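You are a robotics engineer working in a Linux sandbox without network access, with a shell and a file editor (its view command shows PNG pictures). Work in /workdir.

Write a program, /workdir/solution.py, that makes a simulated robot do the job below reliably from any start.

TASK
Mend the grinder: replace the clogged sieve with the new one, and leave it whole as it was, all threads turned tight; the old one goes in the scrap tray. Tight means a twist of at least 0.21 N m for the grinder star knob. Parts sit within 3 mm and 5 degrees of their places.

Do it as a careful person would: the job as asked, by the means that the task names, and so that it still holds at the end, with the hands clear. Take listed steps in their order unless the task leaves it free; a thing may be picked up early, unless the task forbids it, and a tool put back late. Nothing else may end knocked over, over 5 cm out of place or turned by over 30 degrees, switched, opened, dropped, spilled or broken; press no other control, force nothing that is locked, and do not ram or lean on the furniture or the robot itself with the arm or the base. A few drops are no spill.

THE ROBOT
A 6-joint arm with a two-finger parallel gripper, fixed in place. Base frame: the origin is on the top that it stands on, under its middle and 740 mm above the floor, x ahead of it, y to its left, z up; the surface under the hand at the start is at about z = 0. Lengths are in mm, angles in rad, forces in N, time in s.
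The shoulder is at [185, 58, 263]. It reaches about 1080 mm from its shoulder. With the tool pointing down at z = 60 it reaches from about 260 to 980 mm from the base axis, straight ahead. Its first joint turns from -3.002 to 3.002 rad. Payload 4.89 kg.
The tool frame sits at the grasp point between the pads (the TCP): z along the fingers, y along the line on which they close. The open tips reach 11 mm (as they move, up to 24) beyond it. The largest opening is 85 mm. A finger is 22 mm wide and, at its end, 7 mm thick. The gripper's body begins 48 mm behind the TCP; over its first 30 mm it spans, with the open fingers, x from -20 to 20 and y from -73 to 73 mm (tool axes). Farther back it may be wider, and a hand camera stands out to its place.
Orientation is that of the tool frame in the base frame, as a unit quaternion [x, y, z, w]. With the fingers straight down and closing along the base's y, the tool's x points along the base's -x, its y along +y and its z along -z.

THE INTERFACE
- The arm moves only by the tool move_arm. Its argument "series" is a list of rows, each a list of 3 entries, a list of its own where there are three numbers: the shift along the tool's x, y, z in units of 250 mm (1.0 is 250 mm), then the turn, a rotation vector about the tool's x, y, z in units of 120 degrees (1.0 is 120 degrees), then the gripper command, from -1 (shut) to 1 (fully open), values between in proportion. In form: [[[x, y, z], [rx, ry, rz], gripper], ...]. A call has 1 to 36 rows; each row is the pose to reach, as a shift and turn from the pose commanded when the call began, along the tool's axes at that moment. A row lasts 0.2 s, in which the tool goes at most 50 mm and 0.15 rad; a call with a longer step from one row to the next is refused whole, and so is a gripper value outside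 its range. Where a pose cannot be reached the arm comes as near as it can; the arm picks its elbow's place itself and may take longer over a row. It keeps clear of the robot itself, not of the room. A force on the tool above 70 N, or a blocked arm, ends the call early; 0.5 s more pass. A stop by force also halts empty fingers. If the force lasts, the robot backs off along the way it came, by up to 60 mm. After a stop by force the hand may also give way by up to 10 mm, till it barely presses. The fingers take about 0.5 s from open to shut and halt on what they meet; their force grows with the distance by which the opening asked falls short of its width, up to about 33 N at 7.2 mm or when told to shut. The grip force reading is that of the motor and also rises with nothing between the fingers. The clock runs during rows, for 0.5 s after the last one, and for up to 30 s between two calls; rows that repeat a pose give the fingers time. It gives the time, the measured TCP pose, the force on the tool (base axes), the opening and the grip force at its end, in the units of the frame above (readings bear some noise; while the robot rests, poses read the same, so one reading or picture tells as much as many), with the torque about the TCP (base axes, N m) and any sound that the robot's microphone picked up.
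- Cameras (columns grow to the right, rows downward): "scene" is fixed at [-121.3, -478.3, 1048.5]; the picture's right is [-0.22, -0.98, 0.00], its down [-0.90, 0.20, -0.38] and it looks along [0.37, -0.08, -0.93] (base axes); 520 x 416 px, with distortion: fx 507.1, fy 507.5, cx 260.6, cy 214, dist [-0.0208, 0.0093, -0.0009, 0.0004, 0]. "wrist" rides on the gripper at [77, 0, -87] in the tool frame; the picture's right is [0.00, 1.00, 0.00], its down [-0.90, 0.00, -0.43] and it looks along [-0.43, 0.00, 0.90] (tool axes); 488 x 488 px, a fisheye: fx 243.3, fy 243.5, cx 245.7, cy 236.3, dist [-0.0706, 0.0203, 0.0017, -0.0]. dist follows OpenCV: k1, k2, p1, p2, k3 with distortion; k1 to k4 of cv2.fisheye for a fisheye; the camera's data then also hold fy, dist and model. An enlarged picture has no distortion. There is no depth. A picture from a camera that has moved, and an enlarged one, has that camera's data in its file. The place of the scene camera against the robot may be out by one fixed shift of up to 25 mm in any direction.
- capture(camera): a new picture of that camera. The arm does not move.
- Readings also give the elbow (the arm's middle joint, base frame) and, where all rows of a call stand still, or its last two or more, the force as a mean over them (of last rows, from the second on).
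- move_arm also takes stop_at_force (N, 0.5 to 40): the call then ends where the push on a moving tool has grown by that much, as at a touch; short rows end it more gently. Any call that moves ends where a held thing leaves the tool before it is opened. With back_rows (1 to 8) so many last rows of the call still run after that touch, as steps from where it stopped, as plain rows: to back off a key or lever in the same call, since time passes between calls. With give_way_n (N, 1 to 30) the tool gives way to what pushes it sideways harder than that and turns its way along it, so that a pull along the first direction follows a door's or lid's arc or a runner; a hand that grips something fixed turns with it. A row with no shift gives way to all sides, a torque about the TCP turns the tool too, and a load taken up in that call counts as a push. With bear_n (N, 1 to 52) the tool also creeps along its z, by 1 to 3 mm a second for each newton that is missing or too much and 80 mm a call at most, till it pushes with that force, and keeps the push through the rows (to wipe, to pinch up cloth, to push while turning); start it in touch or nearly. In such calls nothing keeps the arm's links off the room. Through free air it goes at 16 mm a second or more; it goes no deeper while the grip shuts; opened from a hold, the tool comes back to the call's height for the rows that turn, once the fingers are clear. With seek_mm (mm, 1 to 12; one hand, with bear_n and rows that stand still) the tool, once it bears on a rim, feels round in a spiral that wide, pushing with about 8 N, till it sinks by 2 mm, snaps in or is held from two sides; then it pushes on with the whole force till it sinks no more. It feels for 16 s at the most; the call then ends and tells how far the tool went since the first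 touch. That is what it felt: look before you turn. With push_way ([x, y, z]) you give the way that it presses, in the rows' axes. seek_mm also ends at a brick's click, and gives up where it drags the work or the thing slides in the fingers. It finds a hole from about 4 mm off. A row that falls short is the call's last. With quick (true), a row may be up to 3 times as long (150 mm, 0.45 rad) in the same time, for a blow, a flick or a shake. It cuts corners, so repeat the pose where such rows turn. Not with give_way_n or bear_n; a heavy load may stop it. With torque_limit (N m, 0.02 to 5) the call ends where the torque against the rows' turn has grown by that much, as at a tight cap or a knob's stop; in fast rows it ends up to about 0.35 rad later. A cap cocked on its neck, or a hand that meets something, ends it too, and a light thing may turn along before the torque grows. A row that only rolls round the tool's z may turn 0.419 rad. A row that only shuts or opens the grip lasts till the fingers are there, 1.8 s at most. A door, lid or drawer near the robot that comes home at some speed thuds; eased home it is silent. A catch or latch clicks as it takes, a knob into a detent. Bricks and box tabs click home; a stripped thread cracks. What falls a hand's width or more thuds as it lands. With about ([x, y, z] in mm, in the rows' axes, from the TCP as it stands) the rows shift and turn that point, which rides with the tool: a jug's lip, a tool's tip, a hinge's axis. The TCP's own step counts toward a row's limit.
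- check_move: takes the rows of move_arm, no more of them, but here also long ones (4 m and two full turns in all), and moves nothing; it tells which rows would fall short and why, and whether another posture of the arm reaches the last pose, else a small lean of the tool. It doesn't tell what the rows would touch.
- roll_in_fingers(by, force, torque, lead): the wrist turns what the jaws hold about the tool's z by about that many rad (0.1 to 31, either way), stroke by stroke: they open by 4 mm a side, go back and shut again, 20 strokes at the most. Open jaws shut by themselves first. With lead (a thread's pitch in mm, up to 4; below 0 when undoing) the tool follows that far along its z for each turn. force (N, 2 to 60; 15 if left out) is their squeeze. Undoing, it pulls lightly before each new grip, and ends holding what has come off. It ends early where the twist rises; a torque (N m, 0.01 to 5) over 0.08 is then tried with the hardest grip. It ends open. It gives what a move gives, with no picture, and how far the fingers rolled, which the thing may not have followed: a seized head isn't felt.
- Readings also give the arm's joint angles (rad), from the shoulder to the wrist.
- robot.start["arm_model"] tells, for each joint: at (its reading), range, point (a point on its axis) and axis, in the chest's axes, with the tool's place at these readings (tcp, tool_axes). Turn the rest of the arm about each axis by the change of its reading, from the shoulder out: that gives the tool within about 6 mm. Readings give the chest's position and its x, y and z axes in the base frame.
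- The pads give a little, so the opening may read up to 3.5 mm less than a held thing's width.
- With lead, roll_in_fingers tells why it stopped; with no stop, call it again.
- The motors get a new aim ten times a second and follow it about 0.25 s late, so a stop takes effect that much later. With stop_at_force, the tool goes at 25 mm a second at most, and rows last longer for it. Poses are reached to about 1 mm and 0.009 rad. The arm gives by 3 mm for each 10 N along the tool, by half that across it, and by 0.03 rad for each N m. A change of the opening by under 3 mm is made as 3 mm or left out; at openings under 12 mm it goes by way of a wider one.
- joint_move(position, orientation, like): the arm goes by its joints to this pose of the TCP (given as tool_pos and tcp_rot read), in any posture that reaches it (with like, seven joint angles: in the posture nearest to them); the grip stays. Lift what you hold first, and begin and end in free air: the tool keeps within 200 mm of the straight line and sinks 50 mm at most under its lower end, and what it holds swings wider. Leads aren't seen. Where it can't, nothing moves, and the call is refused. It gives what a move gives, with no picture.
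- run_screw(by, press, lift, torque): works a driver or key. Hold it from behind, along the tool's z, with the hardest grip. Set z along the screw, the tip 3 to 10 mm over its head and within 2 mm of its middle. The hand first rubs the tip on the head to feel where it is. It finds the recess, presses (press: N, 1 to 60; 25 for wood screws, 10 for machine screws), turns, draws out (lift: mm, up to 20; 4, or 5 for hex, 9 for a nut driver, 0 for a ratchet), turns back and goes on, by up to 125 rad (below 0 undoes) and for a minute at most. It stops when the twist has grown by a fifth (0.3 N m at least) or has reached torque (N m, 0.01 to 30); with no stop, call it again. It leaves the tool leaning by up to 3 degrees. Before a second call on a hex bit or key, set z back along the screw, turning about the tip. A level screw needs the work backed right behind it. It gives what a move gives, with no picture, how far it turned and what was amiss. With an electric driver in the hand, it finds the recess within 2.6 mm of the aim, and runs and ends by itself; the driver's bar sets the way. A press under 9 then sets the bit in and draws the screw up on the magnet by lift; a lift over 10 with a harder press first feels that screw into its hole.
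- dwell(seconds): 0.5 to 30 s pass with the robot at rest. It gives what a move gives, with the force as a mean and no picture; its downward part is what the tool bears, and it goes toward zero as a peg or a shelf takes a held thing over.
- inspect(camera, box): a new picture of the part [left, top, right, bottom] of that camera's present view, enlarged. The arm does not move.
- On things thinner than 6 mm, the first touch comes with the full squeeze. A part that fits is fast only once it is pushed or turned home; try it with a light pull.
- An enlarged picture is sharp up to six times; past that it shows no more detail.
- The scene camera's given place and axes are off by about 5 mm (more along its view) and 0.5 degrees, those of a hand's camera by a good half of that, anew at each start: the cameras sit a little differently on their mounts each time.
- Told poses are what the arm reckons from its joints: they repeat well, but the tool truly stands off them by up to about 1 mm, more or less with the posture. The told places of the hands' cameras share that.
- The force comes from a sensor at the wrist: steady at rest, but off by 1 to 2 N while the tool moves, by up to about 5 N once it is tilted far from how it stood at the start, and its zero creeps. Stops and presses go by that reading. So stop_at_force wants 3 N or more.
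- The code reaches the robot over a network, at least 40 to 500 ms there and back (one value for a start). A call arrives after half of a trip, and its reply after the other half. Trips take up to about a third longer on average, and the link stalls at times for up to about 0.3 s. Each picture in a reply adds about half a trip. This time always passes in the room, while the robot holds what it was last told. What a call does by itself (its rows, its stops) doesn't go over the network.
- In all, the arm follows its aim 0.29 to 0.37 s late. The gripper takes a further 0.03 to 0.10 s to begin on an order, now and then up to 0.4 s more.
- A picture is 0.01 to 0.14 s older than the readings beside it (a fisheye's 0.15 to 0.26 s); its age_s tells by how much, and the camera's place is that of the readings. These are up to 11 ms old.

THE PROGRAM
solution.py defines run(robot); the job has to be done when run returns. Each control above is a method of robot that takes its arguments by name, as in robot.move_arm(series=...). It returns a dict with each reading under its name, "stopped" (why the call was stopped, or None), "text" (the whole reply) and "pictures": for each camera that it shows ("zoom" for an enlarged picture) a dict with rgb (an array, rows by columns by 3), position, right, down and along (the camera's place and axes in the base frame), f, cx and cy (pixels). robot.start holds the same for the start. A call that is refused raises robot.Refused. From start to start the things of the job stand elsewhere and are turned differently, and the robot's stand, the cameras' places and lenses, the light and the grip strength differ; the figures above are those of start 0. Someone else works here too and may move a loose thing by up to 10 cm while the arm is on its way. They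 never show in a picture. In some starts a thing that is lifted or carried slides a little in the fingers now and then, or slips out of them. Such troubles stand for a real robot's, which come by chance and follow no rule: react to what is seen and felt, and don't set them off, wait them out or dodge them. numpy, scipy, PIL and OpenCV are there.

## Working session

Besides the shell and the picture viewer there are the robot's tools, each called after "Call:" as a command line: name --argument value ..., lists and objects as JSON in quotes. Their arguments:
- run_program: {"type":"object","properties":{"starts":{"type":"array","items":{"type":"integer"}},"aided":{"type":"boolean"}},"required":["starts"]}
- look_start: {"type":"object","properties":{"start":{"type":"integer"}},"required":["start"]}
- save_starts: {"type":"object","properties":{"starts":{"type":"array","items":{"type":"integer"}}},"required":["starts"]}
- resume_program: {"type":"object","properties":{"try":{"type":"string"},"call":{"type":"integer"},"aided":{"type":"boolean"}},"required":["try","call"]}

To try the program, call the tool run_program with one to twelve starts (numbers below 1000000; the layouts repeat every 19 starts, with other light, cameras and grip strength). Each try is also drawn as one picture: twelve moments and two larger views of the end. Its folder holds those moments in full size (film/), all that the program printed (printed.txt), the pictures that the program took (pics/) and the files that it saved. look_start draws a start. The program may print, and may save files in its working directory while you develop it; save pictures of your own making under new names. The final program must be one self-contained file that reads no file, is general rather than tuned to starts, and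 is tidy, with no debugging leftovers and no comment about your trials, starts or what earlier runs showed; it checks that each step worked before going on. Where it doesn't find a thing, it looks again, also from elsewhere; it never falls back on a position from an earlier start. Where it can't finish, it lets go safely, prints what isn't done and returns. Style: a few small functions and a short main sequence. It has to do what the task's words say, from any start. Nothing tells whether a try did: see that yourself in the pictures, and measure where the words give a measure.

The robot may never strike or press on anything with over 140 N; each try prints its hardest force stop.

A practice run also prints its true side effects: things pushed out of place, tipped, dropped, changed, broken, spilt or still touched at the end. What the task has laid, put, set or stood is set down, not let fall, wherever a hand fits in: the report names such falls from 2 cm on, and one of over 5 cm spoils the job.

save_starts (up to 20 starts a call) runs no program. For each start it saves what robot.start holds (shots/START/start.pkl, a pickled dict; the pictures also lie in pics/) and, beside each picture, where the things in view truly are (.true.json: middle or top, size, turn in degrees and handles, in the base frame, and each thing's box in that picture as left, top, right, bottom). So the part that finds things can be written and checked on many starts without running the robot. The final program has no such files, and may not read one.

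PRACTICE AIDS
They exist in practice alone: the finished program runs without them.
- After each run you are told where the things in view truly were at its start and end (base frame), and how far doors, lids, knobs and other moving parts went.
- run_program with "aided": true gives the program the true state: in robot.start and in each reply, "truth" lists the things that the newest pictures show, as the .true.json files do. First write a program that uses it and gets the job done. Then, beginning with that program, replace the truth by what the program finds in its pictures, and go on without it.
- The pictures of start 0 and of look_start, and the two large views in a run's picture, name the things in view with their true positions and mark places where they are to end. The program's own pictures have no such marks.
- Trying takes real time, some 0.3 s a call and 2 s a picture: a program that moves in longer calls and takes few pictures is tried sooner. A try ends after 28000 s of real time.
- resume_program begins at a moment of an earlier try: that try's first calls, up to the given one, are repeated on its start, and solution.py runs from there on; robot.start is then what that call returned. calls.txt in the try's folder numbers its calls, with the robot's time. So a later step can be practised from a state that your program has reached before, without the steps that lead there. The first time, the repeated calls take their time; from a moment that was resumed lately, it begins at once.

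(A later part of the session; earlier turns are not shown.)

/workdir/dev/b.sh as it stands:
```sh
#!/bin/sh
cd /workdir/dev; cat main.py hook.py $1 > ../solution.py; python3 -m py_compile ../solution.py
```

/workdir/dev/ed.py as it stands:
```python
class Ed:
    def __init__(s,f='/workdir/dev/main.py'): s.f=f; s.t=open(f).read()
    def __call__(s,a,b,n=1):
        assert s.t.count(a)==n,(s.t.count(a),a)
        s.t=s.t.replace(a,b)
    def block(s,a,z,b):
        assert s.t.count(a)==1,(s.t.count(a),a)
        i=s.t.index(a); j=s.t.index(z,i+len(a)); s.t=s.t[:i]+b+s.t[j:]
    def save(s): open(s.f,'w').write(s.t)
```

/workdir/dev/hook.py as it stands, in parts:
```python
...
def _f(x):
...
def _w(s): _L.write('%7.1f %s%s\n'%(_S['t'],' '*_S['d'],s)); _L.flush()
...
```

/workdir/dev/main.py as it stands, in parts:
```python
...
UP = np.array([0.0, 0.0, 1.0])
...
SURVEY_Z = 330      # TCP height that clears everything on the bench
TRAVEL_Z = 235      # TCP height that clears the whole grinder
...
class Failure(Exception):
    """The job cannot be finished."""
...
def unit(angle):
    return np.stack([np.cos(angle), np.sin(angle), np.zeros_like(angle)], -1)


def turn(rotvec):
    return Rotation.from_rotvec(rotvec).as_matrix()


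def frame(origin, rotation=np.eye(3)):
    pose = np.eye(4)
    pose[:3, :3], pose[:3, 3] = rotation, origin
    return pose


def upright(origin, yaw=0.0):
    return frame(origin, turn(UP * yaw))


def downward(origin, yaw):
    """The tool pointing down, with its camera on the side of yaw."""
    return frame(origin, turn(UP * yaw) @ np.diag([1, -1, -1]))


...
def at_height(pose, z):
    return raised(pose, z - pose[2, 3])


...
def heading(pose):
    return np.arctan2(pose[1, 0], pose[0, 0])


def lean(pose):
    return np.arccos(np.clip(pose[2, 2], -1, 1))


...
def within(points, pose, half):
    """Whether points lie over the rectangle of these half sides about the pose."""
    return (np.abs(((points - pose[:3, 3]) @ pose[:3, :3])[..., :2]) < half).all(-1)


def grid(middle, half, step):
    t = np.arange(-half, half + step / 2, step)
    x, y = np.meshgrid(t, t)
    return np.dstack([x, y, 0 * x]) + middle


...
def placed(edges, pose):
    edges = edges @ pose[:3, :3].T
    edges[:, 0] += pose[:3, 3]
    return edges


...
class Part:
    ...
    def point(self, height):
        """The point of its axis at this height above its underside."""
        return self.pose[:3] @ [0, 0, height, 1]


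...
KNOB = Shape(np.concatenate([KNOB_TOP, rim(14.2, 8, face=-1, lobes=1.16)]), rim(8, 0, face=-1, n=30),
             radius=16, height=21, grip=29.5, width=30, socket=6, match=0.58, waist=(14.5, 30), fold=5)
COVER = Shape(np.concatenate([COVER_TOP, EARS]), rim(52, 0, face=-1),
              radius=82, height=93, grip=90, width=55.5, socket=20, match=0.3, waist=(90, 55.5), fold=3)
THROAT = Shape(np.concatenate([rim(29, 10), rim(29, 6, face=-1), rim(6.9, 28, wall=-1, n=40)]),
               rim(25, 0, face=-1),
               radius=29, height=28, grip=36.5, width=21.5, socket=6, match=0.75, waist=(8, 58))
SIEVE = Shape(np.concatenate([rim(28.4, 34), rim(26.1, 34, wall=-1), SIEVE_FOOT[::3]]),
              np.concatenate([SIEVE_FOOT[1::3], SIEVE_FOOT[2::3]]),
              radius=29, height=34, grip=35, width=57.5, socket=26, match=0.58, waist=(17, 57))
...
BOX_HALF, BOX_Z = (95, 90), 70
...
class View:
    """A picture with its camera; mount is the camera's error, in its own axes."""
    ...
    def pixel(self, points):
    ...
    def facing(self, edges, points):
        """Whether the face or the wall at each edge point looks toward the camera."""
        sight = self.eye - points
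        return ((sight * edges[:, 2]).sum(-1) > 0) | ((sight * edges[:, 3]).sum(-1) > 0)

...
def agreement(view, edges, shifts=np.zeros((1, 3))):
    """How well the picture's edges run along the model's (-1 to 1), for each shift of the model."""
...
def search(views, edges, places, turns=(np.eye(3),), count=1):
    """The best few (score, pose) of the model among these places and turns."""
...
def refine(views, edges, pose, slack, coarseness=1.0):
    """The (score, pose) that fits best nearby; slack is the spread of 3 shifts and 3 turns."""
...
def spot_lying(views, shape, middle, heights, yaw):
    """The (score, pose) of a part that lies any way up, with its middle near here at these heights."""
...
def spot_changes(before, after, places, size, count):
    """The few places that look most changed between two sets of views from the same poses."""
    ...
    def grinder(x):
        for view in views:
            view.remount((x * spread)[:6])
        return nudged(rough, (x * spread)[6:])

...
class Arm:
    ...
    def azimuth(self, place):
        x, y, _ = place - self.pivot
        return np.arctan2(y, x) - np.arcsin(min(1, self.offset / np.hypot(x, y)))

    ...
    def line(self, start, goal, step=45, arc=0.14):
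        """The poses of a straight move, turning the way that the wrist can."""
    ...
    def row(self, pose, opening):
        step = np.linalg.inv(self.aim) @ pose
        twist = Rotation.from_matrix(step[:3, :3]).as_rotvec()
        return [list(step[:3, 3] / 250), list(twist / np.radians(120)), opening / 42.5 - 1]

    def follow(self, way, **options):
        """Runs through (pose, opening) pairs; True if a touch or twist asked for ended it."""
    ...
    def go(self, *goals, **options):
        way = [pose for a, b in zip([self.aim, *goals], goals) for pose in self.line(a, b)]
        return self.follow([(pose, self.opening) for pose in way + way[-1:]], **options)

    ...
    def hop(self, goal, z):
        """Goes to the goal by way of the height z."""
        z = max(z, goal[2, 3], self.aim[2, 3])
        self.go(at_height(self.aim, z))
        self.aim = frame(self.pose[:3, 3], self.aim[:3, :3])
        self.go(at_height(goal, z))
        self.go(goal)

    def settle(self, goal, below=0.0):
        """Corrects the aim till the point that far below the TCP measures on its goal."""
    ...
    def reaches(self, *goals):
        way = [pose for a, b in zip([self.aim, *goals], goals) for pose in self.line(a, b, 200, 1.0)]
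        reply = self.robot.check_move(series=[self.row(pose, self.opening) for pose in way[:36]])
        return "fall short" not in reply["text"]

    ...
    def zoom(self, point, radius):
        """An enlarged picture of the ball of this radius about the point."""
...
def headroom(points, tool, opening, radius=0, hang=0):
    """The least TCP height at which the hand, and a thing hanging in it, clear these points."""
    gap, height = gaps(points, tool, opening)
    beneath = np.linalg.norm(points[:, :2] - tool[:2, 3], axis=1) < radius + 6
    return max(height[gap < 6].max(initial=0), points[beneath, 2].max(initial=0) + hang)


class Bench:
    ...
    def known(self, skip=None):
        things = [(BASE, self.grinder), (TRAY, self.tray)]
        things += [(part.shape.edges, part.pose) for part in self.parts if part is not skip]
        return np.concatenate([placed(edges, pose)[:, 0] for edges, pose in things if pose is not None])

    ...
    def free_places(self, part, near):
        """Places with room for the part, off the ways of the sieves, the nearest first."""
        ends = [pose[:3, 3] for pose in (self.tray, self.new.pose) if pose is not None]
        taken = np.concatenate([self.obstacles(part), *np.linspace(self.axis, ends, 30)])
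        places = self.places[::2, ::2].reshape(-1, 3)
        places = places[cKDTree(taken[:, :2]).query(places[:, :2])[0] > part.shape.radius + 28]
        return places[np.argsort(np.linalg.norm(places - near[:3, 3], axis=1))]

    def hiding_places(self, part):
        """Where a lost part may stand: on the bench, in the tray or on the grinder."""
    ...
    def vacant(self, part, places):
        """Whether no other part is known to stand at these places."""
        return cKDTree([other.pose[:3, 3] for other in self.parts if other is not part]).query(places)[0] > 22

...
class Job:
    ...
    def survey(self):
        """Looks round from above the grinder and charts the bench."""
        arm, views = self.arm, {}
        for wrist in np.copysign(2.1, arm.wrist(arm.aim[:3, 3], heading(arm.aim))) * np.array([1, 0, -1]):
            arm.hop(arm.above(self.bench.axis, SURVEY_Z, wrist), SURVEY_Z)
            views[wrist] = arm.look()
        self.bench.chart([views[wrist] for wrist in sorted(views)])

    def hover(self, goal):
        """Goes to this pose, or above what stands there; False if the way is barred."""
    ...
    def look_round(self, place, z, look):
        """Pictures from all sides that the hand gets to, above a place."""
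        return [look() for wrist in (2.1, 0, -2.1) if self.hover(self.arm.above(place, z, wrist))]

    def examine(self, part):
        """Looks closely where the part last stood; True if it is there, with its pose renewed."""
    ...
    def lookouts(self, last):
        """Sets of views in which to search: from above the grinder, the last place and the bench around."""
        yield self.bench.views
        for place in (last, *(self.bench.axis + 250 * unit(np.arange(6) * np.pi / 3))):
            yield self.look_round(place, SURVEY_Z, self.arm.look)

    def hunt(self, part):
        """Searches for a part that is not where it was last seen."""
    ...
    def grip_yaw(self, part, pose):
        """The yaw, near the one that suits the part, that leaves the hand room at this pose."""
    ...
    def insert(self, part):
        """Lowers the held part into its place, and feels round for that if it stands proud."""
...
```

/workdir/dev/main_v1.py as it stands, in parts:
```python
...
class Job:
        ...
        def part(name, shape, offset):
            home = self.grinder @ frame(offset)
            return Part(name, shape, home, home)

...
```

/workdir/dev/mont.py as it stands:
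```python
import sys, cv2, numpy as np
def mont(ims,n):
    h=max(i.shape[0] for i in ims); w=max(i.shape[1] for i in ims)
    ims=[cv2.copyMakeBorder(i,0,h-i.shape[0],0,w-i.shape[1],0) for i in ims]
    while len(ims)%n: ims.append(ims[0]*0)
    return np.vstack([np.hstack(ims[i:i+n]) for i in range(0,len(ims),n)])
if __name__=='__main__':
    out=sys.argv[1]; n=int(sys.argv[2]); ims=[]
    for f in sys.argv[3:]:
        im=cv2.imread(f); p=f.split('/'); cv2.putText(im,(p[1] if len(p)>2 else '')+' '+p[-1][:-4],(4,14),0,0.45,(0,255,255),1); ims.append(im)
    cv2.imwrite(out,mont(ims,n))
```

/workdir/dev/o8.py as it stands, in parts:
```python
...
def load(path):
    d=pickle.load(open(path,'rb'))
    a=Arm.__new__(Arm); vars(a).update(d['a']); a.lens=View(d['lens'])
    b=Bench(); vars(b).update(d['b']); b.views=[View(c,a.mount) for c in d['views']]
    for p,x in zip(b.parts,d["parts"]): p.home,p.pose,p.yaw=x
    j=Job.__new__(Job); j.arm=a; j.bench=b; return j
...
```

```bash
cd /workdir/runs; cat 021_start17/printed.txt; grep -n "scrutinize\|> tip\|! \|DROP\|spot_lying\|spot_changes\|spot_tray\|stopped" 021_start17/log.txt | cut -c1-190 | tail -70
```

```text
DROP star knob 1 at [-57, -49, 116] -> [([-61, -34, 107], 0)]
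550 #248 pick the star knob 1 is not in the fingers
607 #280 tip the star knob 1 is out of reach
686 #318 tip the fingers met something above the star knob 1
762 #357 tip the fingers met something above the star knob 1
839 #395 tip the fingers met something above the star knob 1
Stopped because the fingers met something above the star knob 1. Not done: take off the star knob 1; take off the star knob 2; take off the star knob 3; take off the cover; take off the feed throat; scrap the clogged sieve; fit the new sieve; fit the feed throat; fit the cover; fasten the star knob 1; fasten the star knob 2; fasten the star knob 3
end 843.6 calls 397 real 349
106:  360.1     = spot_tray v23 -> <336.7 -246.2 0.0 y180.0 l0.0> (0s)
107:  360.1    = spot_changes [v19 v20 v21] -> [[796.742, -672.18, 10.5] [766.742, -660.18, 10.5] [703.742, -657.18, 10.5]] (0s)
108:  360.1    > scrutinize  star knob 1@<646.6 -203.5 0.0 y146.7 l0.0> [796.742, -672.18, 10.5] 2.56
109:  360.1    = scrutinize  -> False
110:  360.1    > scrutinize  star knob 1@<646.6 -203.5 0.0 y146.7 l0.0> [766.742, -660.18, 10.5] 2.56
111:  360.1    = scrutinize  -> False
112:  360.1    > scrutinize  star knob 1@<646.6 -203.5 0.0 y146.7 l0.0> [703.742, -657.18, 10.5] 2.56
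113:  360.1    = scrutinize  -> False
114:  360.1    > scrutinize  star knob 1@<646.6 -203.5 0.0 y146.7 l0.0> [646.596, -203.474, 10.5] 2.56
117:  379.0     = spot_lying [v26 v27] -> [0.59 <650.5 -217.1 96.2 y138.6 l0.4>] (6s)
120:  379.0    = scrutinize  -> False
158:  477.4   = spot_tray v37 -> <334.7 -247.2 0.0 y180.0 l0.0> (0s)
159:  477.4   = spot_tray v36 -> <332.7 -247.2 0.0 y180.0 l0.0> (0s)
160:  477.4   = spot_tray v35 -> <336.7 -246.2 0.0 y0.0 l0.0> (0s)
169:  501.5     = spot_tray v38 -> <334.7 -247.2 0.0 y180.0 l0.0> (0s)
170:  501.5     = spot_tray v39 -> <332.7 -247.2 0.0 y180.0 l0.0> (0s)
171:  501.5     = spot_tray v40 -> <336.7 -246.2 0.0 y180.0 l0.0> (0s)
172:  501.5    = spot_changes [v19 v20 v21] -> [[334.742, -222.18, 14.5] [286.742, -225.18, 14.5] [205.742, -213.18, 10.5]] (0s)
173:  501.5    > scrutinize  star knob 1@<589.8 -322.5 90.2 y125.9 l0.0> [334.742, -222.18, 14.5] 2.20
177:  527.8     = spot_lying [v41 v42 v43] -> [0.43 <332.2 -218.3 19.4 y174.4 l86.0>] (4s)
180:  527.8    = scrutinize  -> True
189:  550.0  ! pick Mishap: the star knob 1 is not in the fingers
190:  550.0 ! take_off Mishap: the star knob 1 is not in the fingers
202:  581.0     = spot_tray v44 -> <355.7 -259.2 0.0 y180.0 l0.0> (0s)
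203:  581.0     = spot_tray v45 -> <352.7 -260.2 0.0 y180.0 l0.0> (0s)
204:  581.0     = spot_tray v46 -> <356.7 -258.2 0.0 y180.0 l0.0> (0s)
205:  581.0    = spot_changes [v19 v20 v21] -> [[394.742, -300.18, 10.5] [403.742, -243.18, 14.5] [268.742, -222.18, 10.5]] (0s)
206:  581.0    > scrutinize  star knob 1@<332.2 -218.3 19.4 y174.4 l86.0> [394.742, -300.18, 10.5] 3.04
210:  607.0     = spot_lying [v47 v48 v49] -> [0.49 <396.7 -284.4 -4.1 y170.3 l73.7>] (4s)
213:  607.0    = scrutinize  -> True
215:  607.0   > tip  star knob 1@<396.7 -284.4 -4.1 y170.3 l73.7>
220:  607.0   ! tip Mishap: the star knob 1 is out of reach
221:  607.0  ! stand_up Mishap: the star knob 1 is out of reach
222:  607.0 ! take_off Mishap: the star knob 1 is out of reach
232:  641.2     = spot_tray v50 -> <355.7 -260.2 0.0 y180.0 l0.0> (0s)
233:  641.2     = spot_tray v51 -> <354.7 -260.2 0.0 y0.0 l0.0> (0s)
234:  641.2     = spot_tray v52 -> <357.7 -258.2 0.0 y180.0 l0.0> (0s)
235:  641.2    = spot_changes [v19 v20 v21] -> [[403.742, -234.18, 14.5] [397.742, -300.18, 10.5] [280.742, -213.18, 10.5]] (0s)
236:  641.2    > scrutinize  star knob 1@<396.7 -284.4 -4.1 y170.3 l73.7> [403.742, -234.18, 14.5] 2.97
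240:  667.4     = spot_lying [v53 v54 v55] -> [0.42 <392.7 -239.2 8.4 y-113.0 l74.7>] (4s)
243:  667.4    = scrutinize  -> True
245:  667.4   > tip  star knob 1@<392.7 -239.2 8.4 y-113.0 l74.7>
252:  686.7    #318 move {'stop_at_force': 6} p[406.8, -239.0, 49.4] F[0.1, 1.1, 1.2] T0.03 w46.8 stopped in row 2: the force on the tool changed by as much a 
253:  686.7   ! tip Mishap: the fingers met something above the star knob 1
254:  686.7  ! stand_up Mishap: the fingers met something above the star knob 1
255:  686.7 ! take_off Mishap: the fingers met something above the star knob 1
267:  716.9     = spot_tray v56 -> <355.7 -260.2 0.0 y0.0 l0.0> (0s)
268:  716.9     = spot_tray v57 -> <354.7 -260.2 0.0 y0.0 l0.0> (0s)
269:  716.9     = spot_tray v58 -> <357.7 -258.2 0.0 y180.0 l0.0> (0s)
270:  716.9    = spot_changes [v19 v20 v21] -> [[403.742, -237.18, 10.5] [400.742, -300.18, 10.5] [412.742, -270.18, 10.5]] (0s)
271:  716.9    > scrutinize  star knob 1@<392.7 -239.2 8.4 y-113.0 l74.7> [403.742, -237.18, 10.5] -1.97
275:  743.2     = spot_lying [v59 v60 v61] -> [0.46 <396.0 -243.9 -4.2 y-97.1 l76.7>] (4s)
278:  743.2    = scrutinize  -> True
280:  743.2   > tip  star knob 1@<396.0 -243.9 -4.2 y-97.1 l76.7>
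287:  762.1    #357 move {'stop_at_force': 6} p[410.1, -243.9, 49.6] F[-0.1, 1.8, 1.2] T0.02 w47.2 stopped in row 2: the force on the tool changed by as much a 
288:  762.1   ! tip Mishap: the fingers met something above the star knob 1
289:  762.1  ! stand_up Mishap: the fingers met something above the star knob 1
290:  762.1 ! take_off Mishap: the fingers met something above the star knob 1
302:  792.8     = spot_tray v62 -> <355.7 -261.2 0.0 y180.0 l0.0> (0s)
303:  792.8     = spot_tray v63 -> <354.7 -260.2 0.0 y0.0 l0.0> (0s)
304:  792.8     = spot_tray v64 -> <357.7 -259.2 0.0 y0.0 l0.0> (0s)
305:  792.8    = spot_changes [v19 v20 v21] -> [[400.742, -300.18, 10.5] [403.742, -237.18, 10.5] [280.742, -216.18, 10.5]] (0s)
306:  792.8    > scrutinize  star knob 1@<396.0 -243.9 -4.2 y-97.1 l76.7> [400.742, -300.18, 10.5] -1.69
310:  819.5     = spot_lying [v65 v66 v67] -> [0.48 <420.2 -285.1 17.7 y-89.9 l103.8>] (5s)
313:  819.5    = scrutinize  -> True
315:  819.5   > tip  star knob 1@<420.2 -285.1 17.7 y-89.9 l103.8>
322:  839.1    #395 move {'stop_at_force': 6} p[406.4, -284.3, 49.5] F[0.2, 1.1, 1.8] T0.00 w47.2 stopped in row 2: the force on the tool changed by as much a 
323:  839.1   ! tip Mishap: the fingers met something above the star knob 1
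324:  839.1  ! stand_up Mishap: the fingers met something above the star knob 1
325:  839.1 ! take_off Mishap: the fingers met something above the star knob 1
```

```bash
cd /workdir/runs; for s in 3 4 6 12 14; do echo "== $s"; cat 020_start$s/printed.txt | cut -c1-150; grep -n -B4 -A3 "left the tool" 020_start$s/log.txt | cut -c1-200 | head -24; done
```

```text
== 3
933 #364 hunt the cover was not found
Stopped because the cover was not found. Not done: take off the cover; take off the feed throat; scrap the clogged sieve; fit the new sieve; fit the f
end 937.3 calls 366 real 474
== 4
818 #336 survey a pose is out of reach
820 #338 recover a pose is out of reach
823 #340 recover a pose is out of reach
825 #342 recover a pose is out of reach
827 #344 recover a pose is out of reach
829 #346 recover a pose is out of reach
Stopped because a pose is out of reach. Not done: take off the cover; take off the feed throat; scrap the clogged sieve; fit the new sieve; fit the fe
end 831.9 calls 348 real 422
== 6
510 #192 carry stopped in row 31: the held thing left the tool; the command
637 #273 hunt the star knob 2 was not found
Stopped because the star knob 2 was not found. Not done: take off the star knob 2; take off the star knob 3; take off the cover; take off the feed thr
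end 640.6 calls 275 real 238
172-  501.3   #190 move  p[589.0, -273.4, 127.0] F[2.4, -1.6, 0.7] T0.02 w29.6  
173-  502.9   #191 move {'stop_at_force': 20} p[588.2, -272.5, 140.2] F[0.5, 0.0, -0.2] T-0.02 w29.6  
174-  502.9  > set_down  star knob 2@<588.7 -273.0 97.1 y-83.3 l0.0> <689.2 -202.8 0.0 y-45.2 l0.0> -0.66
175-  502.9   > carry  star knob 2@<588.7 -273.0 97.1 y-83.3 l0.0> <688.8 -203.1 29.9 y-37.7 l0.1>
176:  510.0    #192 move  p[661.3, -222.8, 248.2] F[0.2, 0.3, 0.1] T0.00 w0.0 stopped in row 31: the held thing left the tool; the command ['heard: thud']
177:  510.0   ! carry Mishap: stopped in row 31: the held thing left the tool; the commanded pose is now the measured one
178:  510.0  ! set_down Mishap: stopped in row 31: the held thing left the tool; the commanded pose is now the measured one
179:  510.0 ! take_off Mishap: stopped in row 31: the held thing left the tool; the commanded pose is now the measured one
180-  510.0 > recover 
181-  511.4  #193 move  p[661.3, -222.8, 248.2] F[0.5, 0.0, 0.0] T0.00 w8.0  
182-  514.4  #194 move {'stop_at_force': 20} p[661.1, -222.4, 298.7] F[0.3, -0.2, -0.5] T-0.01 w8.0  
== 12
805 #305 carry stopped in row 5: the held thing left the tool; the commande
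868 #343 examine stopped in row 9: the force on the tool passed its limit at 
878 #350 examine stopped in row 3: the force on the tool passed its limit at 
888 #357 examine stopped in row 3: the force on the tool passed its limit at 
898 #364 examine stopped in row 3: the force on the tool passed its limit at 
908 #371 examine stopped in row 3: the force on the tool passed its limit at 
Stopped because stopped in row 3: the force on the tool passed its limit at 70 N (the readings are from after the stop); the commanded pose is now the
end 911.4 calls 373 real 342
239-  794.1   #302 move  p[557.6, -321.5, 126.0] F[-1.2, -1.4, 0.8] T0.01 w30.8  
240-  795.8   #303 move {'stop_at_force': 20} p[557.6, -321.2, 140.4] F[-1.2, -0.9, 0.8] T-0.02 w30.8  
241-  795.8  > set_down  star knob 3@<557.4 -321.0 96.6 y-80.8 l0.0> <679.6 -323.0 0.0 y-45.1 l0.0> 5.75
242-  795.8   > carry  star knob 3@<557.4 -321.0 96.6 y-80.8 l0.0> <680.1 -323.2 29.4 y-30.5 l0.4>
243:  805.8    #305 move  p[638.7, -322.7, 108.3] F[-0.5, -0.8, 0.7] T0.01 w0.0 stopped in row 5: the held thing left the tool; the commande ['heard: thud']
244:  805.8   ! carry Mishap: stopped in row 5: the held thing left the tool; the commanded pose is now the measured one
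245:  805.8  ! set_down Mishap: stopped in row 5: the held thing left the tool; the commanded pose is now the measured one
246:  805.8 ! take_off Mishap: stopped in row 5: the held thing left the tool; the commanded pose is now the measured one
247-  805.8 > recover 
248-  807.3  #306 move  p[638.7, -322.6, 108.3] F[-0.6, -1.0, 0.7] T0.01 w7.9  
249-  810.4  #307 move {'stop_at_force': 20} p[638.3, -322.5, 158.3] F[-0.9, -0.9, 0.4] T-0.02 w7.9  
== 14
1117 #380 hunt the cover was not found
Stopped because the cover was not found. Not done: take off the cover; take off the feed throat; scrap the clogged sieve; fit the new sieve; fit the f
end 1122.4 calls 382 real 527
```

```bash
cd /workdir/runs; grep -n -B14 -A8 "! survey" 020_start4/log.txt | cut -c1-200 | head -40; sed -n 250,275p 020_start12/log.txt | cut -c1-200
```

```text
284-  765.9    view 45 truth [(' throat', [253.0, -610.0, 124.0], -90.0, 0), ('r cover', [268.0, -610.0, 128.0], -90.0, 0)]
285-  771.9    view 46 truth [(' throat', [253.0, -610.0, 124.0], -90.0, 0), ('r cover', [268.0, -610.0, 128.0], -90.0, 0)]
286-  778.1    view 47 truth [(' throat', [253.0, -610.0, 124.0], -90.0, 0), ('r cover', [268.0, -610.0, 128.0], -90.0, 0)]
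287-  778.1    = search [v45 v46 v47] -> [[0.26 <478.5 -469.1 0.0 y-60.0 l0.0>] [0.22 <454.5 -481.1 0.0 y-80.0 l0.0>] [0.21 <253.5 -844.1 0.0 y-80.0 l0.0>] [0.19 <265.5 -865.1 0.0 y-60.0 l0.0>]]
288-  778.1    > examine  cover@<478.5 -469.1 0.0 y-60.0 l0.0>
289-  778.1    = examine  -> False
290-  778.1    > examine  cover@<454.5 -481.1 0.0 y-80.0 l0.0>
291-  778.1    = examine  -> False
292-  778.1    > examine  cover@<253.5 -844.1 0.0 y-80.0 l0.0>
293-  816.0     view 48 truth [('ap tray', [248.0, -870.0, 14.0], -90.0, 0), ('ar knob', [161.0, -779.0, 11.0], 64.0, 0)]
294-  816.0     = search [v48] -> [[0.23 <247.1 -852.1 0.0 y-85.0 l0.0>]]
295-  816.0     = refine [v48] -> [0.16 <247.0 -852.4 1.0 y-85.5 l0.0>]
296-  816.0    = examine  -> False
297-  816.0    > survey  430
298:  818.5    ! survey Mishap: a pose is out of reach
299-  818.5   ! hunt Mishap: a pose is out of reach
300-  818.5  ! locate Mishap: a pose is out of reach
301-  818.5 ! take_off Mishap: a pose is out of reach
302-  818.5 > recover 
303-  819.7  #337 move  p[251.9, -842.6, 338.6] F[-0.6, -0.5, -0.4] T-0.02 w50.4  
304-  820.6  #338 move {'stop_at_force': 20} p[251.7, -841.0, 345.3] F[-0.9, -0.2, -0.6] T-0.02 w50.4  
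305-  820.6 ! recover Mishap: a pose is out of reach
306-  820.6 > recover 
  812.3  #308 move  p[638.3, -322.5, 158.2] F[-0.6, -1.0, 0.4] T-0.02 w85.1  
  812.3 > take_off  star knob 3@<638.3 -323.3 0.0 y69.7 l0.0>
  812.3  > locate  star knob 3@<638.3 -323.3 0.0 y69.7 l0.0>
  812.3   > examine  star knob 3@<638.3 -323.3 0.0 y69.7 l0.0>
  819.7    view 38 truth [('r cover', [550.0, -242.0, 128.0], -45.0, 0), (' throat', [540.0, -252.0, 124.0], -45.0, 0)]
  819.7    = search [v38] -> [[0.20 <626.3 -329.7 0.0 y93.7 l0.0>]]
  819.7    = refine [v38] -> [0.19 <626.5 -329.9 -0.0 y94.6 l0.0>]
  819.7   = examine  -> False
  819.7   > hunt  star knob 3@<638.3 -323.3 0.0 y69.7 l0.0>
  819.7    > survey 
  826.1     view 39 truth [(' throat', [540.0, -252.0, 124.0], -45.0, 0), ('r cover', [550.0, -242.0, 128.0], -45.0, 0)]
  833.4     view 40 truth [(' throat', [540.0, -252.0, 124.0], -45.0, 0), ('r cover', [550.0, -242.0, 128.0], -45.0, 0)]
  840.7     view 41 truth [(' throat', [540.0, -252.0, 124.0], -45.0, 0), ('r cover', [550.0, -242.0, 128.0], -45.0, 0)]
  840.7     = spot_tray v39 -> <718.1 -436.5 0.0 y135.0 l0.0>
  840.7     = spot_tray v40 -> <714.1 -435.5 0.0 y135.0 l0.0>
  840.7     = spot_tray v41 -> <718.1 -438.5 0.0 y135.0 l0.0>
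  840.7    = survey  -> [v39 v40 v41]
  840.7    = search [v39 v40 v41] -> [[0.47 <836.6 -124.0 0.0 y87.7 l0.0>] [0.34 <497.6 -70.0 0.0 y51.7 l0.0>] [0.32 <476.6 -28.0 0.0 y69.7 l0.0>] [0.29 <797.6 65.0 0.0 y69.7 l0.0>]]
  840.7    > examine  star knob 3@<836.6 -124.0 0.0 y87.7 l0.0>
  851.3     view 42 truth [('ar knob', [846.0, -120.0, 15.0], -129.0, 90), ('ar knob', [630.0, -72.0, 11.0], 79.0, 0)]
  851.3     = search [v42] -> [[0.31 <843.8 -120.8 0.0 y69.7 l0.0>]]
  851.3     = refine [v42] -> [0.26 <845.6 -118.3 -6.2 y70.7 l0.0>]
  851.3    = examine  -> False
  851.3    > examine  star knob 3@<497.6 -70.0 0.0 y51.7 l0.0>
  858.2     view 43 truth [('ar knob', [630.0, -72.0, 11.0], 79.0, 0), ('r cover', [550.0, -242.0, 128.0], -45.0, 0)]
  858.2     = search [v43] -> [[0.29 <500.0 -72.4 0.0 y57.7 l0.0>]]
```

```bash
cd /workdir/dev; python3 - <<'E'
from ed import Ed
e=Ed()
e.block("    def row(self, pose, opening):","    def follow(self",'''    def rows(self, way):
        """The rows for (pose, opening) pairs, with turns that run on past half a turn."""
        rows, last = [], np.array([0, 0, 0, 1])
        for pose, opening in way:
            step = np.linalg.inv(self.aim) @ pose
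            quaternion = Rotation.from_matrix(step[:3, :3]).as_quat()
            last = quaternion * np.sign(quaternion @ last)
            twist = 2 * last[:3] / np.sinc(np.arccos(np.clip(last[3], -1, 1)) / np.pi)
            rows.append([list(step[:3, 3] / 250), list(twist / np.radians(120)), opening / 42.5 - 1])
        return rows

''')
e("series=[self.row(*step) for step in part]","series=self.rows(part)")
e("series=[self.row(pose, self.opening) for pose in way[:36]]","series=self.rows((pose, self.opening) for pose in way[:36])")
e.block("    def hop(self, goal, z):","    def settle(",'''    def hop(self, goal, z):
        """Goes to the goal, crossing no lower than the height z."""
        self.go(at_least(self.aim, z))
        self.aim = frame(self.pose[:3, 3], self.aim[:3, :3])
        self.go(at_least(goal, z))
        self.go(goal)

''')
e('''def nudged(''','''def at_least(pose, z):
    return at_height(pose, max(z, pose[2, 3]))


def nudged(''')
e.block("    def obstacles(self, skip=None):","    def free_places(",'''    def strangers(self):
        """For each place, the area in cells of the unknown thing that covers it, or 0."""
        strange = ~self.bare & (cKDTree(self.known()[:, :2]).query(self.places[..., :2])[0] > 35)
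        _, patch, stats, _ = cv2.connectedComponentsWithStats(np.uint8(strange))
        return stats[patch, cv2.CC_STAT_AREA] * strange

    def obstacles(self, skip=None):
        """Points on the tops of things; what is unknown is taken as tall if it is large and far out."""
        area = self.strangers()
        height = np.minimum(7 * np.sqrt(area), 2.5 * (np.linalg.norm(self.places - self.axis, axis=2) - 110))
        return np.concatenate([self.known(skip), (self.places + UP * height[..., None])[area > 0]])

''')
e('''        to_bare, to_clutter = (cKDTree(self.places[mask]).query(places)[0] for mask in (self.bare, ~self.bare))
        on_box = within(places, self.grinder, BOX_HALF)
        found = [places[~on_box & (np.maximum(to_bare, to_clutter) < part.shape.radius + 20)]]
''','''        to_open, to_clutter = (cKDTree(self.places[mask]).query(places)[0]
                               for mask in (self.strangers() < 3000, ~self.bare))
        on_box = within(places, self.grinder, BOX_HALF)
        found = [places[~on_box & (to_open < part.shape.radius / 2 + 20) & (to_clutter < 25)]]
''')
e.block("    def hover(self, goal):","    def look_round(",'''    def hover(self, goal):
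        """Goes to this pose, or above what stands there; False if the way is barred."""
        arm, obstacles = self.arm, self.bench.obstacles()
        way = arm.line(arm.aim, goal, 10)
        clear = [headroom(obstacles, pose, arm.opening) + 15 for pose in way]
        goal, z = at_least(goal, clear[-1]), max(*clear, TRAVEL_Z if len(way) > 6 else 0)
        if clear[-1] > SURVEY_Z:
            return False
        z = min(z, SURVEY_Z)
        if not arm.reaches(at_least(arm.aim, z), at_least(goal, z), goal):
            return False
        arm.hop(goal, z)
        return True

''')
e.block("    def examine(self, part):","    def lookouts(",'''    def examine(self, part, guess=None):
        """Looks closely where the part should stand; True if it is there, with its pose renewed."""
        shape, guess = part.shape, part.pose if guess is None else guess
        place = guess[:3, 3]
        if lean(guess) > 0.1 or not self.hover(downward(place + UP * (shape.grip + 60), self.grip_yaw(part, guess))):
            return False
        view = self.arm.zoom(place + UP * shape.height * 0.6, shape.radius + 28)
        turns = shape.turns(guess, 12 if shape is KNOB else 24)
        _, pose = search([view], shape.edges[::2], grid(place, 12, 0.8), turns)[0]
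        score, pose = refine([view], shape.edges, pose, np.array([2, 2, 1, 0, 0, 0.1 * bool(shape.fold)]))
        if score < shape.match:
            return False
        part.pose, part.before = pose, None
        return True

    def scrutinize(self, part, middle):
        """Looks at a place from all sides; True if the part lies there, any way up."""
        shape, bench = part.shape, self.bench
        views = self.look_round(middle, middle[2] + shape.height + 90,
                                lambda: self.arm.zoom(middle, 1.4 * shape.radius + 25))
        if len(views) < 2:
            return False
        low, span = (BOX_Z, 50) if within(middle, bench.grinder, BOX_HALF) else (0, shape.radius / 2 + 6)
        heights = low + shape.height / 2 + np.array([-1, span])
        score, pose = spot_lying(views, shape, middle, heights, heading(part.pose))
        if score < 0.6 * shape.match or not bench.vacant(part, pose[:3, 3]):
            return False
        if shape is SIEVE and pose[:3, 2] @ (UP - 0.3 * unit(self.arm.azimuth(middle))) < 0:
            pose = pose @ downward(UP * shape.height, 0)
        if lean(pose) < 0.1:
            return self.examine(part, upright(pose[:3, 3], heading(pose)))
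        if score < 0.95 * shape.match:
            return False
        part.pose = pose
        return True

''')
e("yield self.look_round(place, SURVEY_Z, self.arm.look)","yield self.look_round(place, TRAVEL_Z, self.arm.look)")
e.block("    def hunt(self, part):","    # Choosing grips",'''    def hunt(self, part):
        """Searches for a part that is not where it was last seen."""
        bench, shape = self.bench, part.shape
        self.survey()
        places, half = bench.hiding_places(part), shape.height / 2
        if part.before:
            leads = spot_changes(part.before, bench.views, places + UP * half, shape.radius, 4)
            if any(self.scrutinize(part, middle) for middle in (*leads, part.point(half))):
                return
        turns = shape.turns(upright(0, heading(part.pose)), 4 if shape is KNOB else 12)
        for views in filter(None, self.lookouts(part.pose[:3, 3])):
            for score, pose in search(views, shape.edges[::3], places, turns, 3):
                if score > 0.25 and (self.scrutinize(part, pose[:3, 3] + UP * half) if part.before
                                     else self.examine(part, pose) and self.examine(part)):
                    return
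        raise Failure(f"the {part.name} was not found")

    def locate(self, part):
        if part.before or not self.examine(part):
            self.hunt(part)

''')
e("arm.hop(downward(place + UP * TRAVEL_Z, part.yaw), SURVEY_Z)","arm.hop(downward(place + UP * TRAVEL_Z, part.yaw), TRAVEL_Z)")
e.save()
E
cat > o9.py <<'E'
import sys,pickle,time; sys.path.insert(0,'.')
from main import *
def V(run,n):
    d=pickle.load(open(f'/workdir/runs/{run}/v{n:03d}.pkl','rb')); v=View(d['pictures']['p'],d['mount']); v.truth=d['truth']; return v
def show(views,edges,pose,out='a.png',more=()):
    ims=[]
    for v in views:
        im=v.camera['rgb'][...,::-1].copy()
        for P,c in ((pose,(0,0,255)),*[(m,(0,255,0)) for m in more]):
            w=placed(edges,P); w=w[v.facing(w,w[:,0])]
            for q in v.pixel(w[:,0]): cv2.circle(im,(int(q[0]),int(q[1])),1,c,-1)
        ims.append(cv2.resize(im,(480,480)))
    cv2.imwrite(out,np.hstack(ims))
if __name__=='__main__':
    vs=[V('021_start2',n) for n in (47,48,49)]
    home=upright([609.45,153.4,82],0); E=np.concatenate([COVER.edges,COVER.under])
    print([agreement(v,placed(E,home)) for v in vs],[agreement(v,placed(COVER.edges,home)) for v in vs])
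    print(refine(vs,E,home,np.array([3,3,3,.15,.15,.15])))
    s,p=spot_lying(vs,COVER,np.array([609.45,153.4,128.5]),70+46.5+np.array([-1,50]),0); print(s,p)
    show(vs,E,p,more=[home])
E
python3 o9.py
```

```text
[array([0.59155076]), array([0.39459389]), array([0.50839598])] [array([0.59426008]), array([0.39297542]), array([0.50497017])]
(np.float64(0.5158138456972109), array([[ 9.99995851e-01, -9.58941693e-04,  2.71614937e-03,
         6.09677445e+02],
       [ 9.55385760e-04,  9.99998685e-01,  1.31017694e-03,
         1.52758064e+02],
       [-2.71740218e-03, -1.30757654e-03,  9.99995453e-01,
         8.19629351e+01],
       [ 0.00000000e+00,  0.00000000e+00,  0.00000000e+00,
         1.00000000e+00]]))
0.34513767634965004 [[ 9.99258011e-01 -2.77180785e-02 -2.67420047e-02  6.09931838e+02]
 [ 2.93845266e-02  9.97512112e-01  6.40791360e-02  1.49981120e+02]
 [ 2.48993231e-02 -6.48173911e-02  9.97586452e-01  7.54723713e+01]
 [ 0.00000000e+00  0.00000000e+00  0.00000000e+00  1.00000000e+00]]
```

View /workdir/dev/a.png

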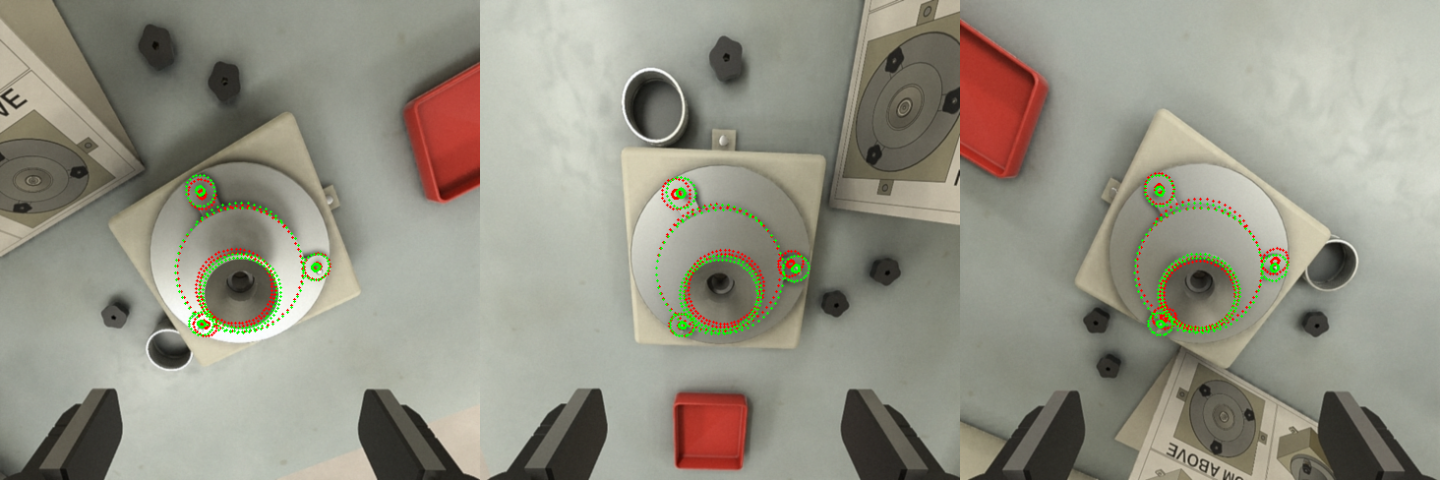

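```bash
cd /workdir/dev; python3 - <<'E'
from ed import Ed
e=Ed()
e.block("    fits, slack = [], np.array([3, 3, 3, 0.15","def spot_changes(",'''    slack = np.array([3, 3, 3, 0.15, 0.15, 0.15])
    fits = [refine(coarse, edges, pose, slack, step) for _, pose in best(guesses, 16)]
    for count, coarseness in ((16, step / 2), (6, step / 4), (3, 1)):
        fits = [search(views, edges, pose[:3, 3], shape.turns(pose, 24))[0] for _, pose in best(fits, count)]
        fits = [refine(views, edges, pose, slack, max(coarseness, 1)) for _, pose in fits]
    score, pose = best(fits)[0]
    return score, pose @ centred


''')
e('''def peaks(''','''def best(matches, count=None):
    return sorted(matches, key=lambda match: -match[0])[:count]


def peaks(''')
e('''        best = scores.argmax()
        yield best
        scores = np.where(np.linalg.norm((places - places[best])[:, :2], axis=1) < spacing, -1, scores)''','''        top = scores.argmax()
        yield top
        scores = np.where(np.linalg.norm((places - places[top])[:, :2], axis=1) < spacing, -1, scores)''')
e("    return sorted(found, key=lambda match: -match[0])\n","    return best(found)\n")
e("for score, pose in sorted(matches, key=lambda match: -match[0]):","for score, pose in best(matches):")
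e.save()
E
cat > o10.py <<'E'
from o9 import *
import re,glob
from multiprocessing import Pool
def cases(pat):
    out=[]
    for f in sorted(glob.glob(f'/workdir/runs/{pat}/log.txt')):
        run=f.split('/')[-2]; cur=None
        for l in open(f):
            m=re.search(r'> scrutinize  (.*?)@<.*? y(\S+) l.*?> \[(.*?)\]',l)
            if m: cur=(m[1],np.radians(float(m[2])),np.array(eval(m[3])))
            m=re.search(r'= spot_lying \[(.*?)\] -> (.*)',l)
            if m: out.append((run,cur,[int(x[1:]) for x in m[1].split()],m[2]))
    return out
def shape_of(n): return KNOB if 'knob' in n else COVER if 'cover' in n else THROAT if 'throat' in n else SIEVE
def do(c):
    run,(name,yaw,mid),ns,old=c; sh=shape_of(name); vs=[V(run,n) for n in ns]
    st=pickle.load(open(sorted(glob.glob(f'/workdir/runs/{run}/state*.pkl'))[0],'rb'))
    low,span=(BOX_Z,50) if within(mid,st['b']['grinder'],BOX_HALF) else (0,sh.radius/2+6)
    t=time.process_time(); s,p=spot_lying(vs,sh,mid,low+sh.height/2+np.array([-1,span]),yaw); t=time.process_time()-t
    key={KNOB:'knob',COVER:'cover',THROAT:'throat',SIEVE:'sieve'}[sh]; c=p[:3]@[0,0,sh.height/2,1]
    T=[x for v in vs for x in (v.truth or []) if key in x['name'] and 'centre' in x]; T.sort(key=lambda x:np.linalg.norm(x['centre']-c))
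    tr=(np.round(T[0]['centre']-c,1).tolist(),T[0]['tilt']) if T else None
    return f"{run} {ns[0]} {key} old {old[1:5]} new {s:.2f} z{p[2,3]:.1f} l{np.degrees(lean(p)):.0f} {t:.0f}s truth {tr}"
if __name__=='__main__':
    with Pool(8) as P:
        for r in P.map(do,cases(sys.argv[1])): print(r)
E
nproc; OMP_NUM_THREADS=1 python3 o10.py '021*'
```

```text
2
021_start0 50 knob old 0.81 new 0.81 z96.4 l0 9s truth ([-0.7, 0.3, 0.1], 0)
021_start11 23 knob old 0.83 new 0.83 z6.6 l50 5s truth ([0.3, -0.8, -0.4], 50)
021_start11 29 knob old 0.25 new 0.24 z102.9 l107 9s truth ([85.7, -74.9, 1.2], 0)
021_start11 32 knob old 0.87 new 0.87 z6.5 l50 4s truth ([0.0, -0.9, -0.3], 50)
021_start11 37 knob old 0.24 new 0.26 z102.7 l74 9s truth ([88.5, -73.2, -4.6], 0)
021_start11 40 knob old 0.88 new 0.88 z6.5 l50 4s truth ([0.2, -1.0, -0.3], 50)
021_start11 45 knob old 0.28 new 0.28 z106.4 l74 9s truth ([88.1, -71.9, -8.3], 0)
021_start11 48 knob old 0.80 new 0.80 z6.5 l50 4s truth ([0.1, -1.0, -0.3], 50)
021_start11 53 knob old 0.19 new 0.21 z110.5 l111 10s truth ([15.6, -131.3, -5.8], 0)
021_start11 56 knob old 0.89 new 0.89 z6.9 l50 4s truth ([0.2, -0.8, -0.6], 50)
021_start13 41 knob old 0.30 new 0.32 z75.5 l79 7s truth ([-23.9, -65.4, -66.5], 0)
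021_start13 43 knob old 0.77 new 0.77 z70.1 l0 6s truth ([-0.0, -0.1, 0.4], 0)
021_start13 45 knob old 0.20 new 0.21 z20.8 l94 3s truth ([-25.0, 4.2, 61.0], 0)
021_start13 47 knob old 0.33 new 0.30 z18.4 l94 4s truth ([-20.6, -20.6, 63.3], 0)
021_start14 83 cover old 0.36 new 0.38 z201.5 l138 6s truth ([-175.2, -174.1, -131.8], 116)
021_start14 91 cover old 0.30 new 0.29 z200.0 l138 10s truth ([-173.5, -175.8, -130.2], 116)
021_start14 100 cover old 0.37 new 0.38 z93.0 l86 6s truth ([-148.7, -178.7, -61.5], 116)
021_start14 108 cover old 0.36 new 0.37 z205.4 l144 7s truth ([-172.1, -181.4, -132.8], 116)
021_start14 116 cover old 0.30 new 0.33 z198.8 l137 7s truth ([-170.7, -175.4, -130.0], 116)
021_start17 26 knob old 0.59 new 0.59 z96.2 l0 6s truth ([0.5, -0.9, 0.3], 0)
021_start17 41 knob old 0.43 new 0.43 z19.1 l85 5s truth ([196.9, -10.5, 81.0], 0)
021_start17 47 knob old 0.49 new 0.48 z-5.7 l74 5s truth ([121.7, 66.2, 103.7], 0)
021_start17 53 knob old 0.42 new 0.40 z21.0 l86 5s truth ([137.3, 2.1, 79.2], 0)
021_start17 59 knob old 0.46 new 0.48 z-4.5 l78 5s truth ([122.3, 26.3, 103.4], 0)
021_start17 65 knob old 0.48 new 0.46 z8.3 l77 5s truth ([126.4, 66.7, 90.4], 0)
021_start2 47 cover old 0.34 new 0.52 z82.0 l0 10s truth ([1.2, 14.2, -0.5], 0)
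021_start8 47 cover old 0.77 new 0.78 z-0.0 l0 10s truth ([14.8, 0.7, -0.5], 0)
```

```bash
cd /workdir/runs; grep -n -A32 "DROP" 021_start14/log.txt | cut -c1-190 | head -50; cd ../dev; cat vm.py; python3 vm.py a.png 3 ../runs/021_start14/v08{0,1,2}.pkl
```

```text
480: 1319.4    #546 DROP cover at [3, -111, 136] -> [([15, -286, 35], 116)]
481- 1319.4   ! carry Mishap: test drop
482- 1319.4  ! insert Mishap: test drop
483- 1319.4 ! fit Mishap: test drop
484- 1319.4 > recover 
485- 1321.9  #547 move  p[462.7, -334.1, 226.5] F[0.5, -0.5, -0.3] T0.02 w8.4  
486- 1325.2  #548 move {'stop_at_force': 20} p[462.5, -333.9, 276.5] F[1.4, 0.0, -0.2] T0.03 w8.4  
487- 1327.2  #549 move  p[462.5, -333.9, 276.4] F[1.3, -0.2, 0.0] T0.02 w85.3  
488- 1327.2 > fit  cover@<462.3 -334.2 0.0 y-45.1 l0.0>
489- 1327.2  > survey 
490- 1334.2   view 77 truth [(' throat', [540.0, -253.0, 124.0], -46.0, 0), ('w sieve', [540.0, -253.0, 99.0], 95.0, 0)]
491- 1342.3   view 78 truth [(' throat', [540.0, -253.0, 124.0], -46.0, 0), ('w sieve', [540.0, -253.0, 99.0], 95.0, 0)]
492- 1350.5   view 79 truth [(' throat', [540.0, -253.0, 124.0], -46.0, 0), ('w sieve', [540.0, -253.0, 99.0], 95.0, 0)]
493- 1350.5   = spot_tray v77 -> <718.3 -438.7 0.0 y135.0 l0.0> (0s)
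494- 1350.5   = spot_tray v78 -> <714.8 -437.2 0.0 y135.0 l0.0> (0s)
495- 1350.5   = spot_tray v79 -> <717.8 -437.2 0.0 y135.0 l0.0> (0s)
496- 1350.5  > locate  cover@<462.3 -334.2 0.0 y-45.1 l0.0>
497- 1350.5   > hunt  cover@<462.3 -334.2 0.0 y-45.1 l0.0>
498- 1350.5    > survey 
499- 1355.9     view 80 truth [(' throat', [540.0, -253.0, 124.0], -46.0, 0), ('w sieve', [540.0, -253.0, 99.0], 95.0, 0)]
500- 1364.1     view 81 truth [(' throat', [540.0, -253.0, 124.0], -46.0, 0), ('w sieve', [540.0, -253.0, 99.0], 95.0, 0)]
501- 1372.4     view 82 truth [(' throat', [540.0, -253.0, 124.0], -46.0, 0), ('w sieve', [540.0, -253.0, 99.0], 95.0, 0)]
502- 1372.4     = spot_tray v82 -> <718.3 -438.7 0.0 y135.0 l0.0> (0s)
503- 1372.4     = spot_tray v81 -> <714.8 -437.2 0.0 y135.0 l0.0> (0s)
504- 1372.4     = spot_tray v80 -> <717.3 -437.7 0.0 y135.0 l0.0> (0s)
505- 1372.4    = spot_changes [v73 v74 v75] -> [[364.806, -436.23, 46.5] [262.806, -565.23, 46.5] [490.806, -331.23, 156.5]] (0s)
506- 1372.4    > scrutinize  cover@<462.3 -334.2 0.0 y-45.1 l0.0> [364.806, -436.23, 46.5] -0.79
507- 1372.4    = scrutinize  -> False
508- 1372.4    > scrutinize  cover@<462.3 -334.2 0.0 y-45.1 l0.0> [262.806, -565.23, 46.5] -0.79
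509- 1372.4    = scrutinize  -> False
510- 1372.4    > scrutinize  cover@<462.3 -334.2 0.0 y-45.1 l0.0> [490.806, -331.23, 156.5] -0.79
511- 1382.1     view 83 truth [(' throat', [540.0, -253.0, 124.0], -46.0, 0), ('w sieve', [540.0, -253.0, 99.0], 95.0, 0)]
512- 1390.7     view 84 truth [(' throat', [540.0, -253.0, 124.0], -46.0, 0), ('w sieve', [540.0, -253.0, 99.0], 95.0, 0)]
import sys,pickle,cv2,numpy as np
sys.path.insert(0,'/workdir/dev')
from mont import mont
out=sys.argv[1]; n=int(sys.argv[2]); ims=[]
for f in sys.argv[3:]:
    r=pickle.load(open(f,'rb')); c=list(r['pictures'].values())[0] if 'pictures' in r else r
    im=np.ascontiguousarray(c['rgb'][...,::-1]); p=f.split('/'); cv2.putText(im,p[-2]+' '+p[-1][:-4],(4,14),0,0.45,(0,255,255),1); ims.append(im)
cv2.imwrite(out,mont(ims,n))
```

View /workdir/dev/a.png

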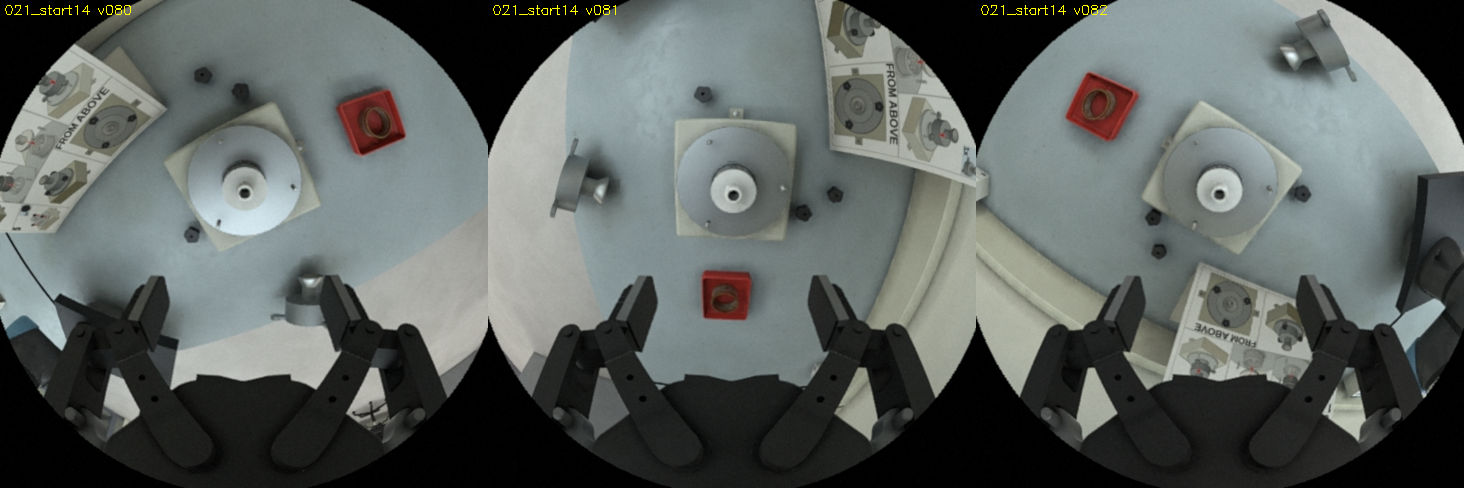

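```bash
cd /workdir/dev; python3 - <<'E'
from ed import Ed
e=Ed()
e.block("    def strangers(self):","    def free_places(",'''    def relief(self):
        """The heights of unknown things, taken as tall if large, far out and not in front of the grinder."""
        strange = ~self.bare & (cKDTree(self.known()[:, :2]).query(self.places[..., :2])[0] > 35)
        _, patch, stats, _ = cv2.connectedComponentsWithStats(np.uint8(strange))
        x, y, _ = np.moveaxis((self.places - self.axis) @ self.grinder[:3, :3], 2, 0)
        limit = np.where(y < -BOX_HALF[1], 110, 2.5 * np.maximum(np.hypot(x, y) - 110, 1))
        return strange * np.minimum(7 * np.sqrt(stats[patch, cv2.CC_STAT_AREA]), limit)

    def obstacles(self, skip=None):
        """Points on the tops of all things but this part."""
        height = self.relief()
        return np.concatenate([self.known(skip), (self.places + UP * height[..., None])[height > 0]])

''')
e("(self.strangers() < 3000, ~self.bare)","(self.relief() < 250, ~self.bare)")
e("        if score < 0.95 * shape.match:\n","        if score < 0.55:\n")
e.save()
e=Ed('/workdir/dev/hook.py')
e("'swing','grip_yaw'","'swing','grip_yaw','aim_at_tray'")
e("_rp=Job.repeat","""_hv=Job.hover
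def _hover(s,g):
    r=_hv(s,g)
    if not r: _w('hover refused '+_f(g))
    return r
Job.hover=_hover
_rp=Job.repeat""")
e("for _n in ('refine','calibrate','spot_tray',","for _n in ('refine','calibrate',")
e.save()
E
./b.sh inj.py
```

```text
(no output)
```

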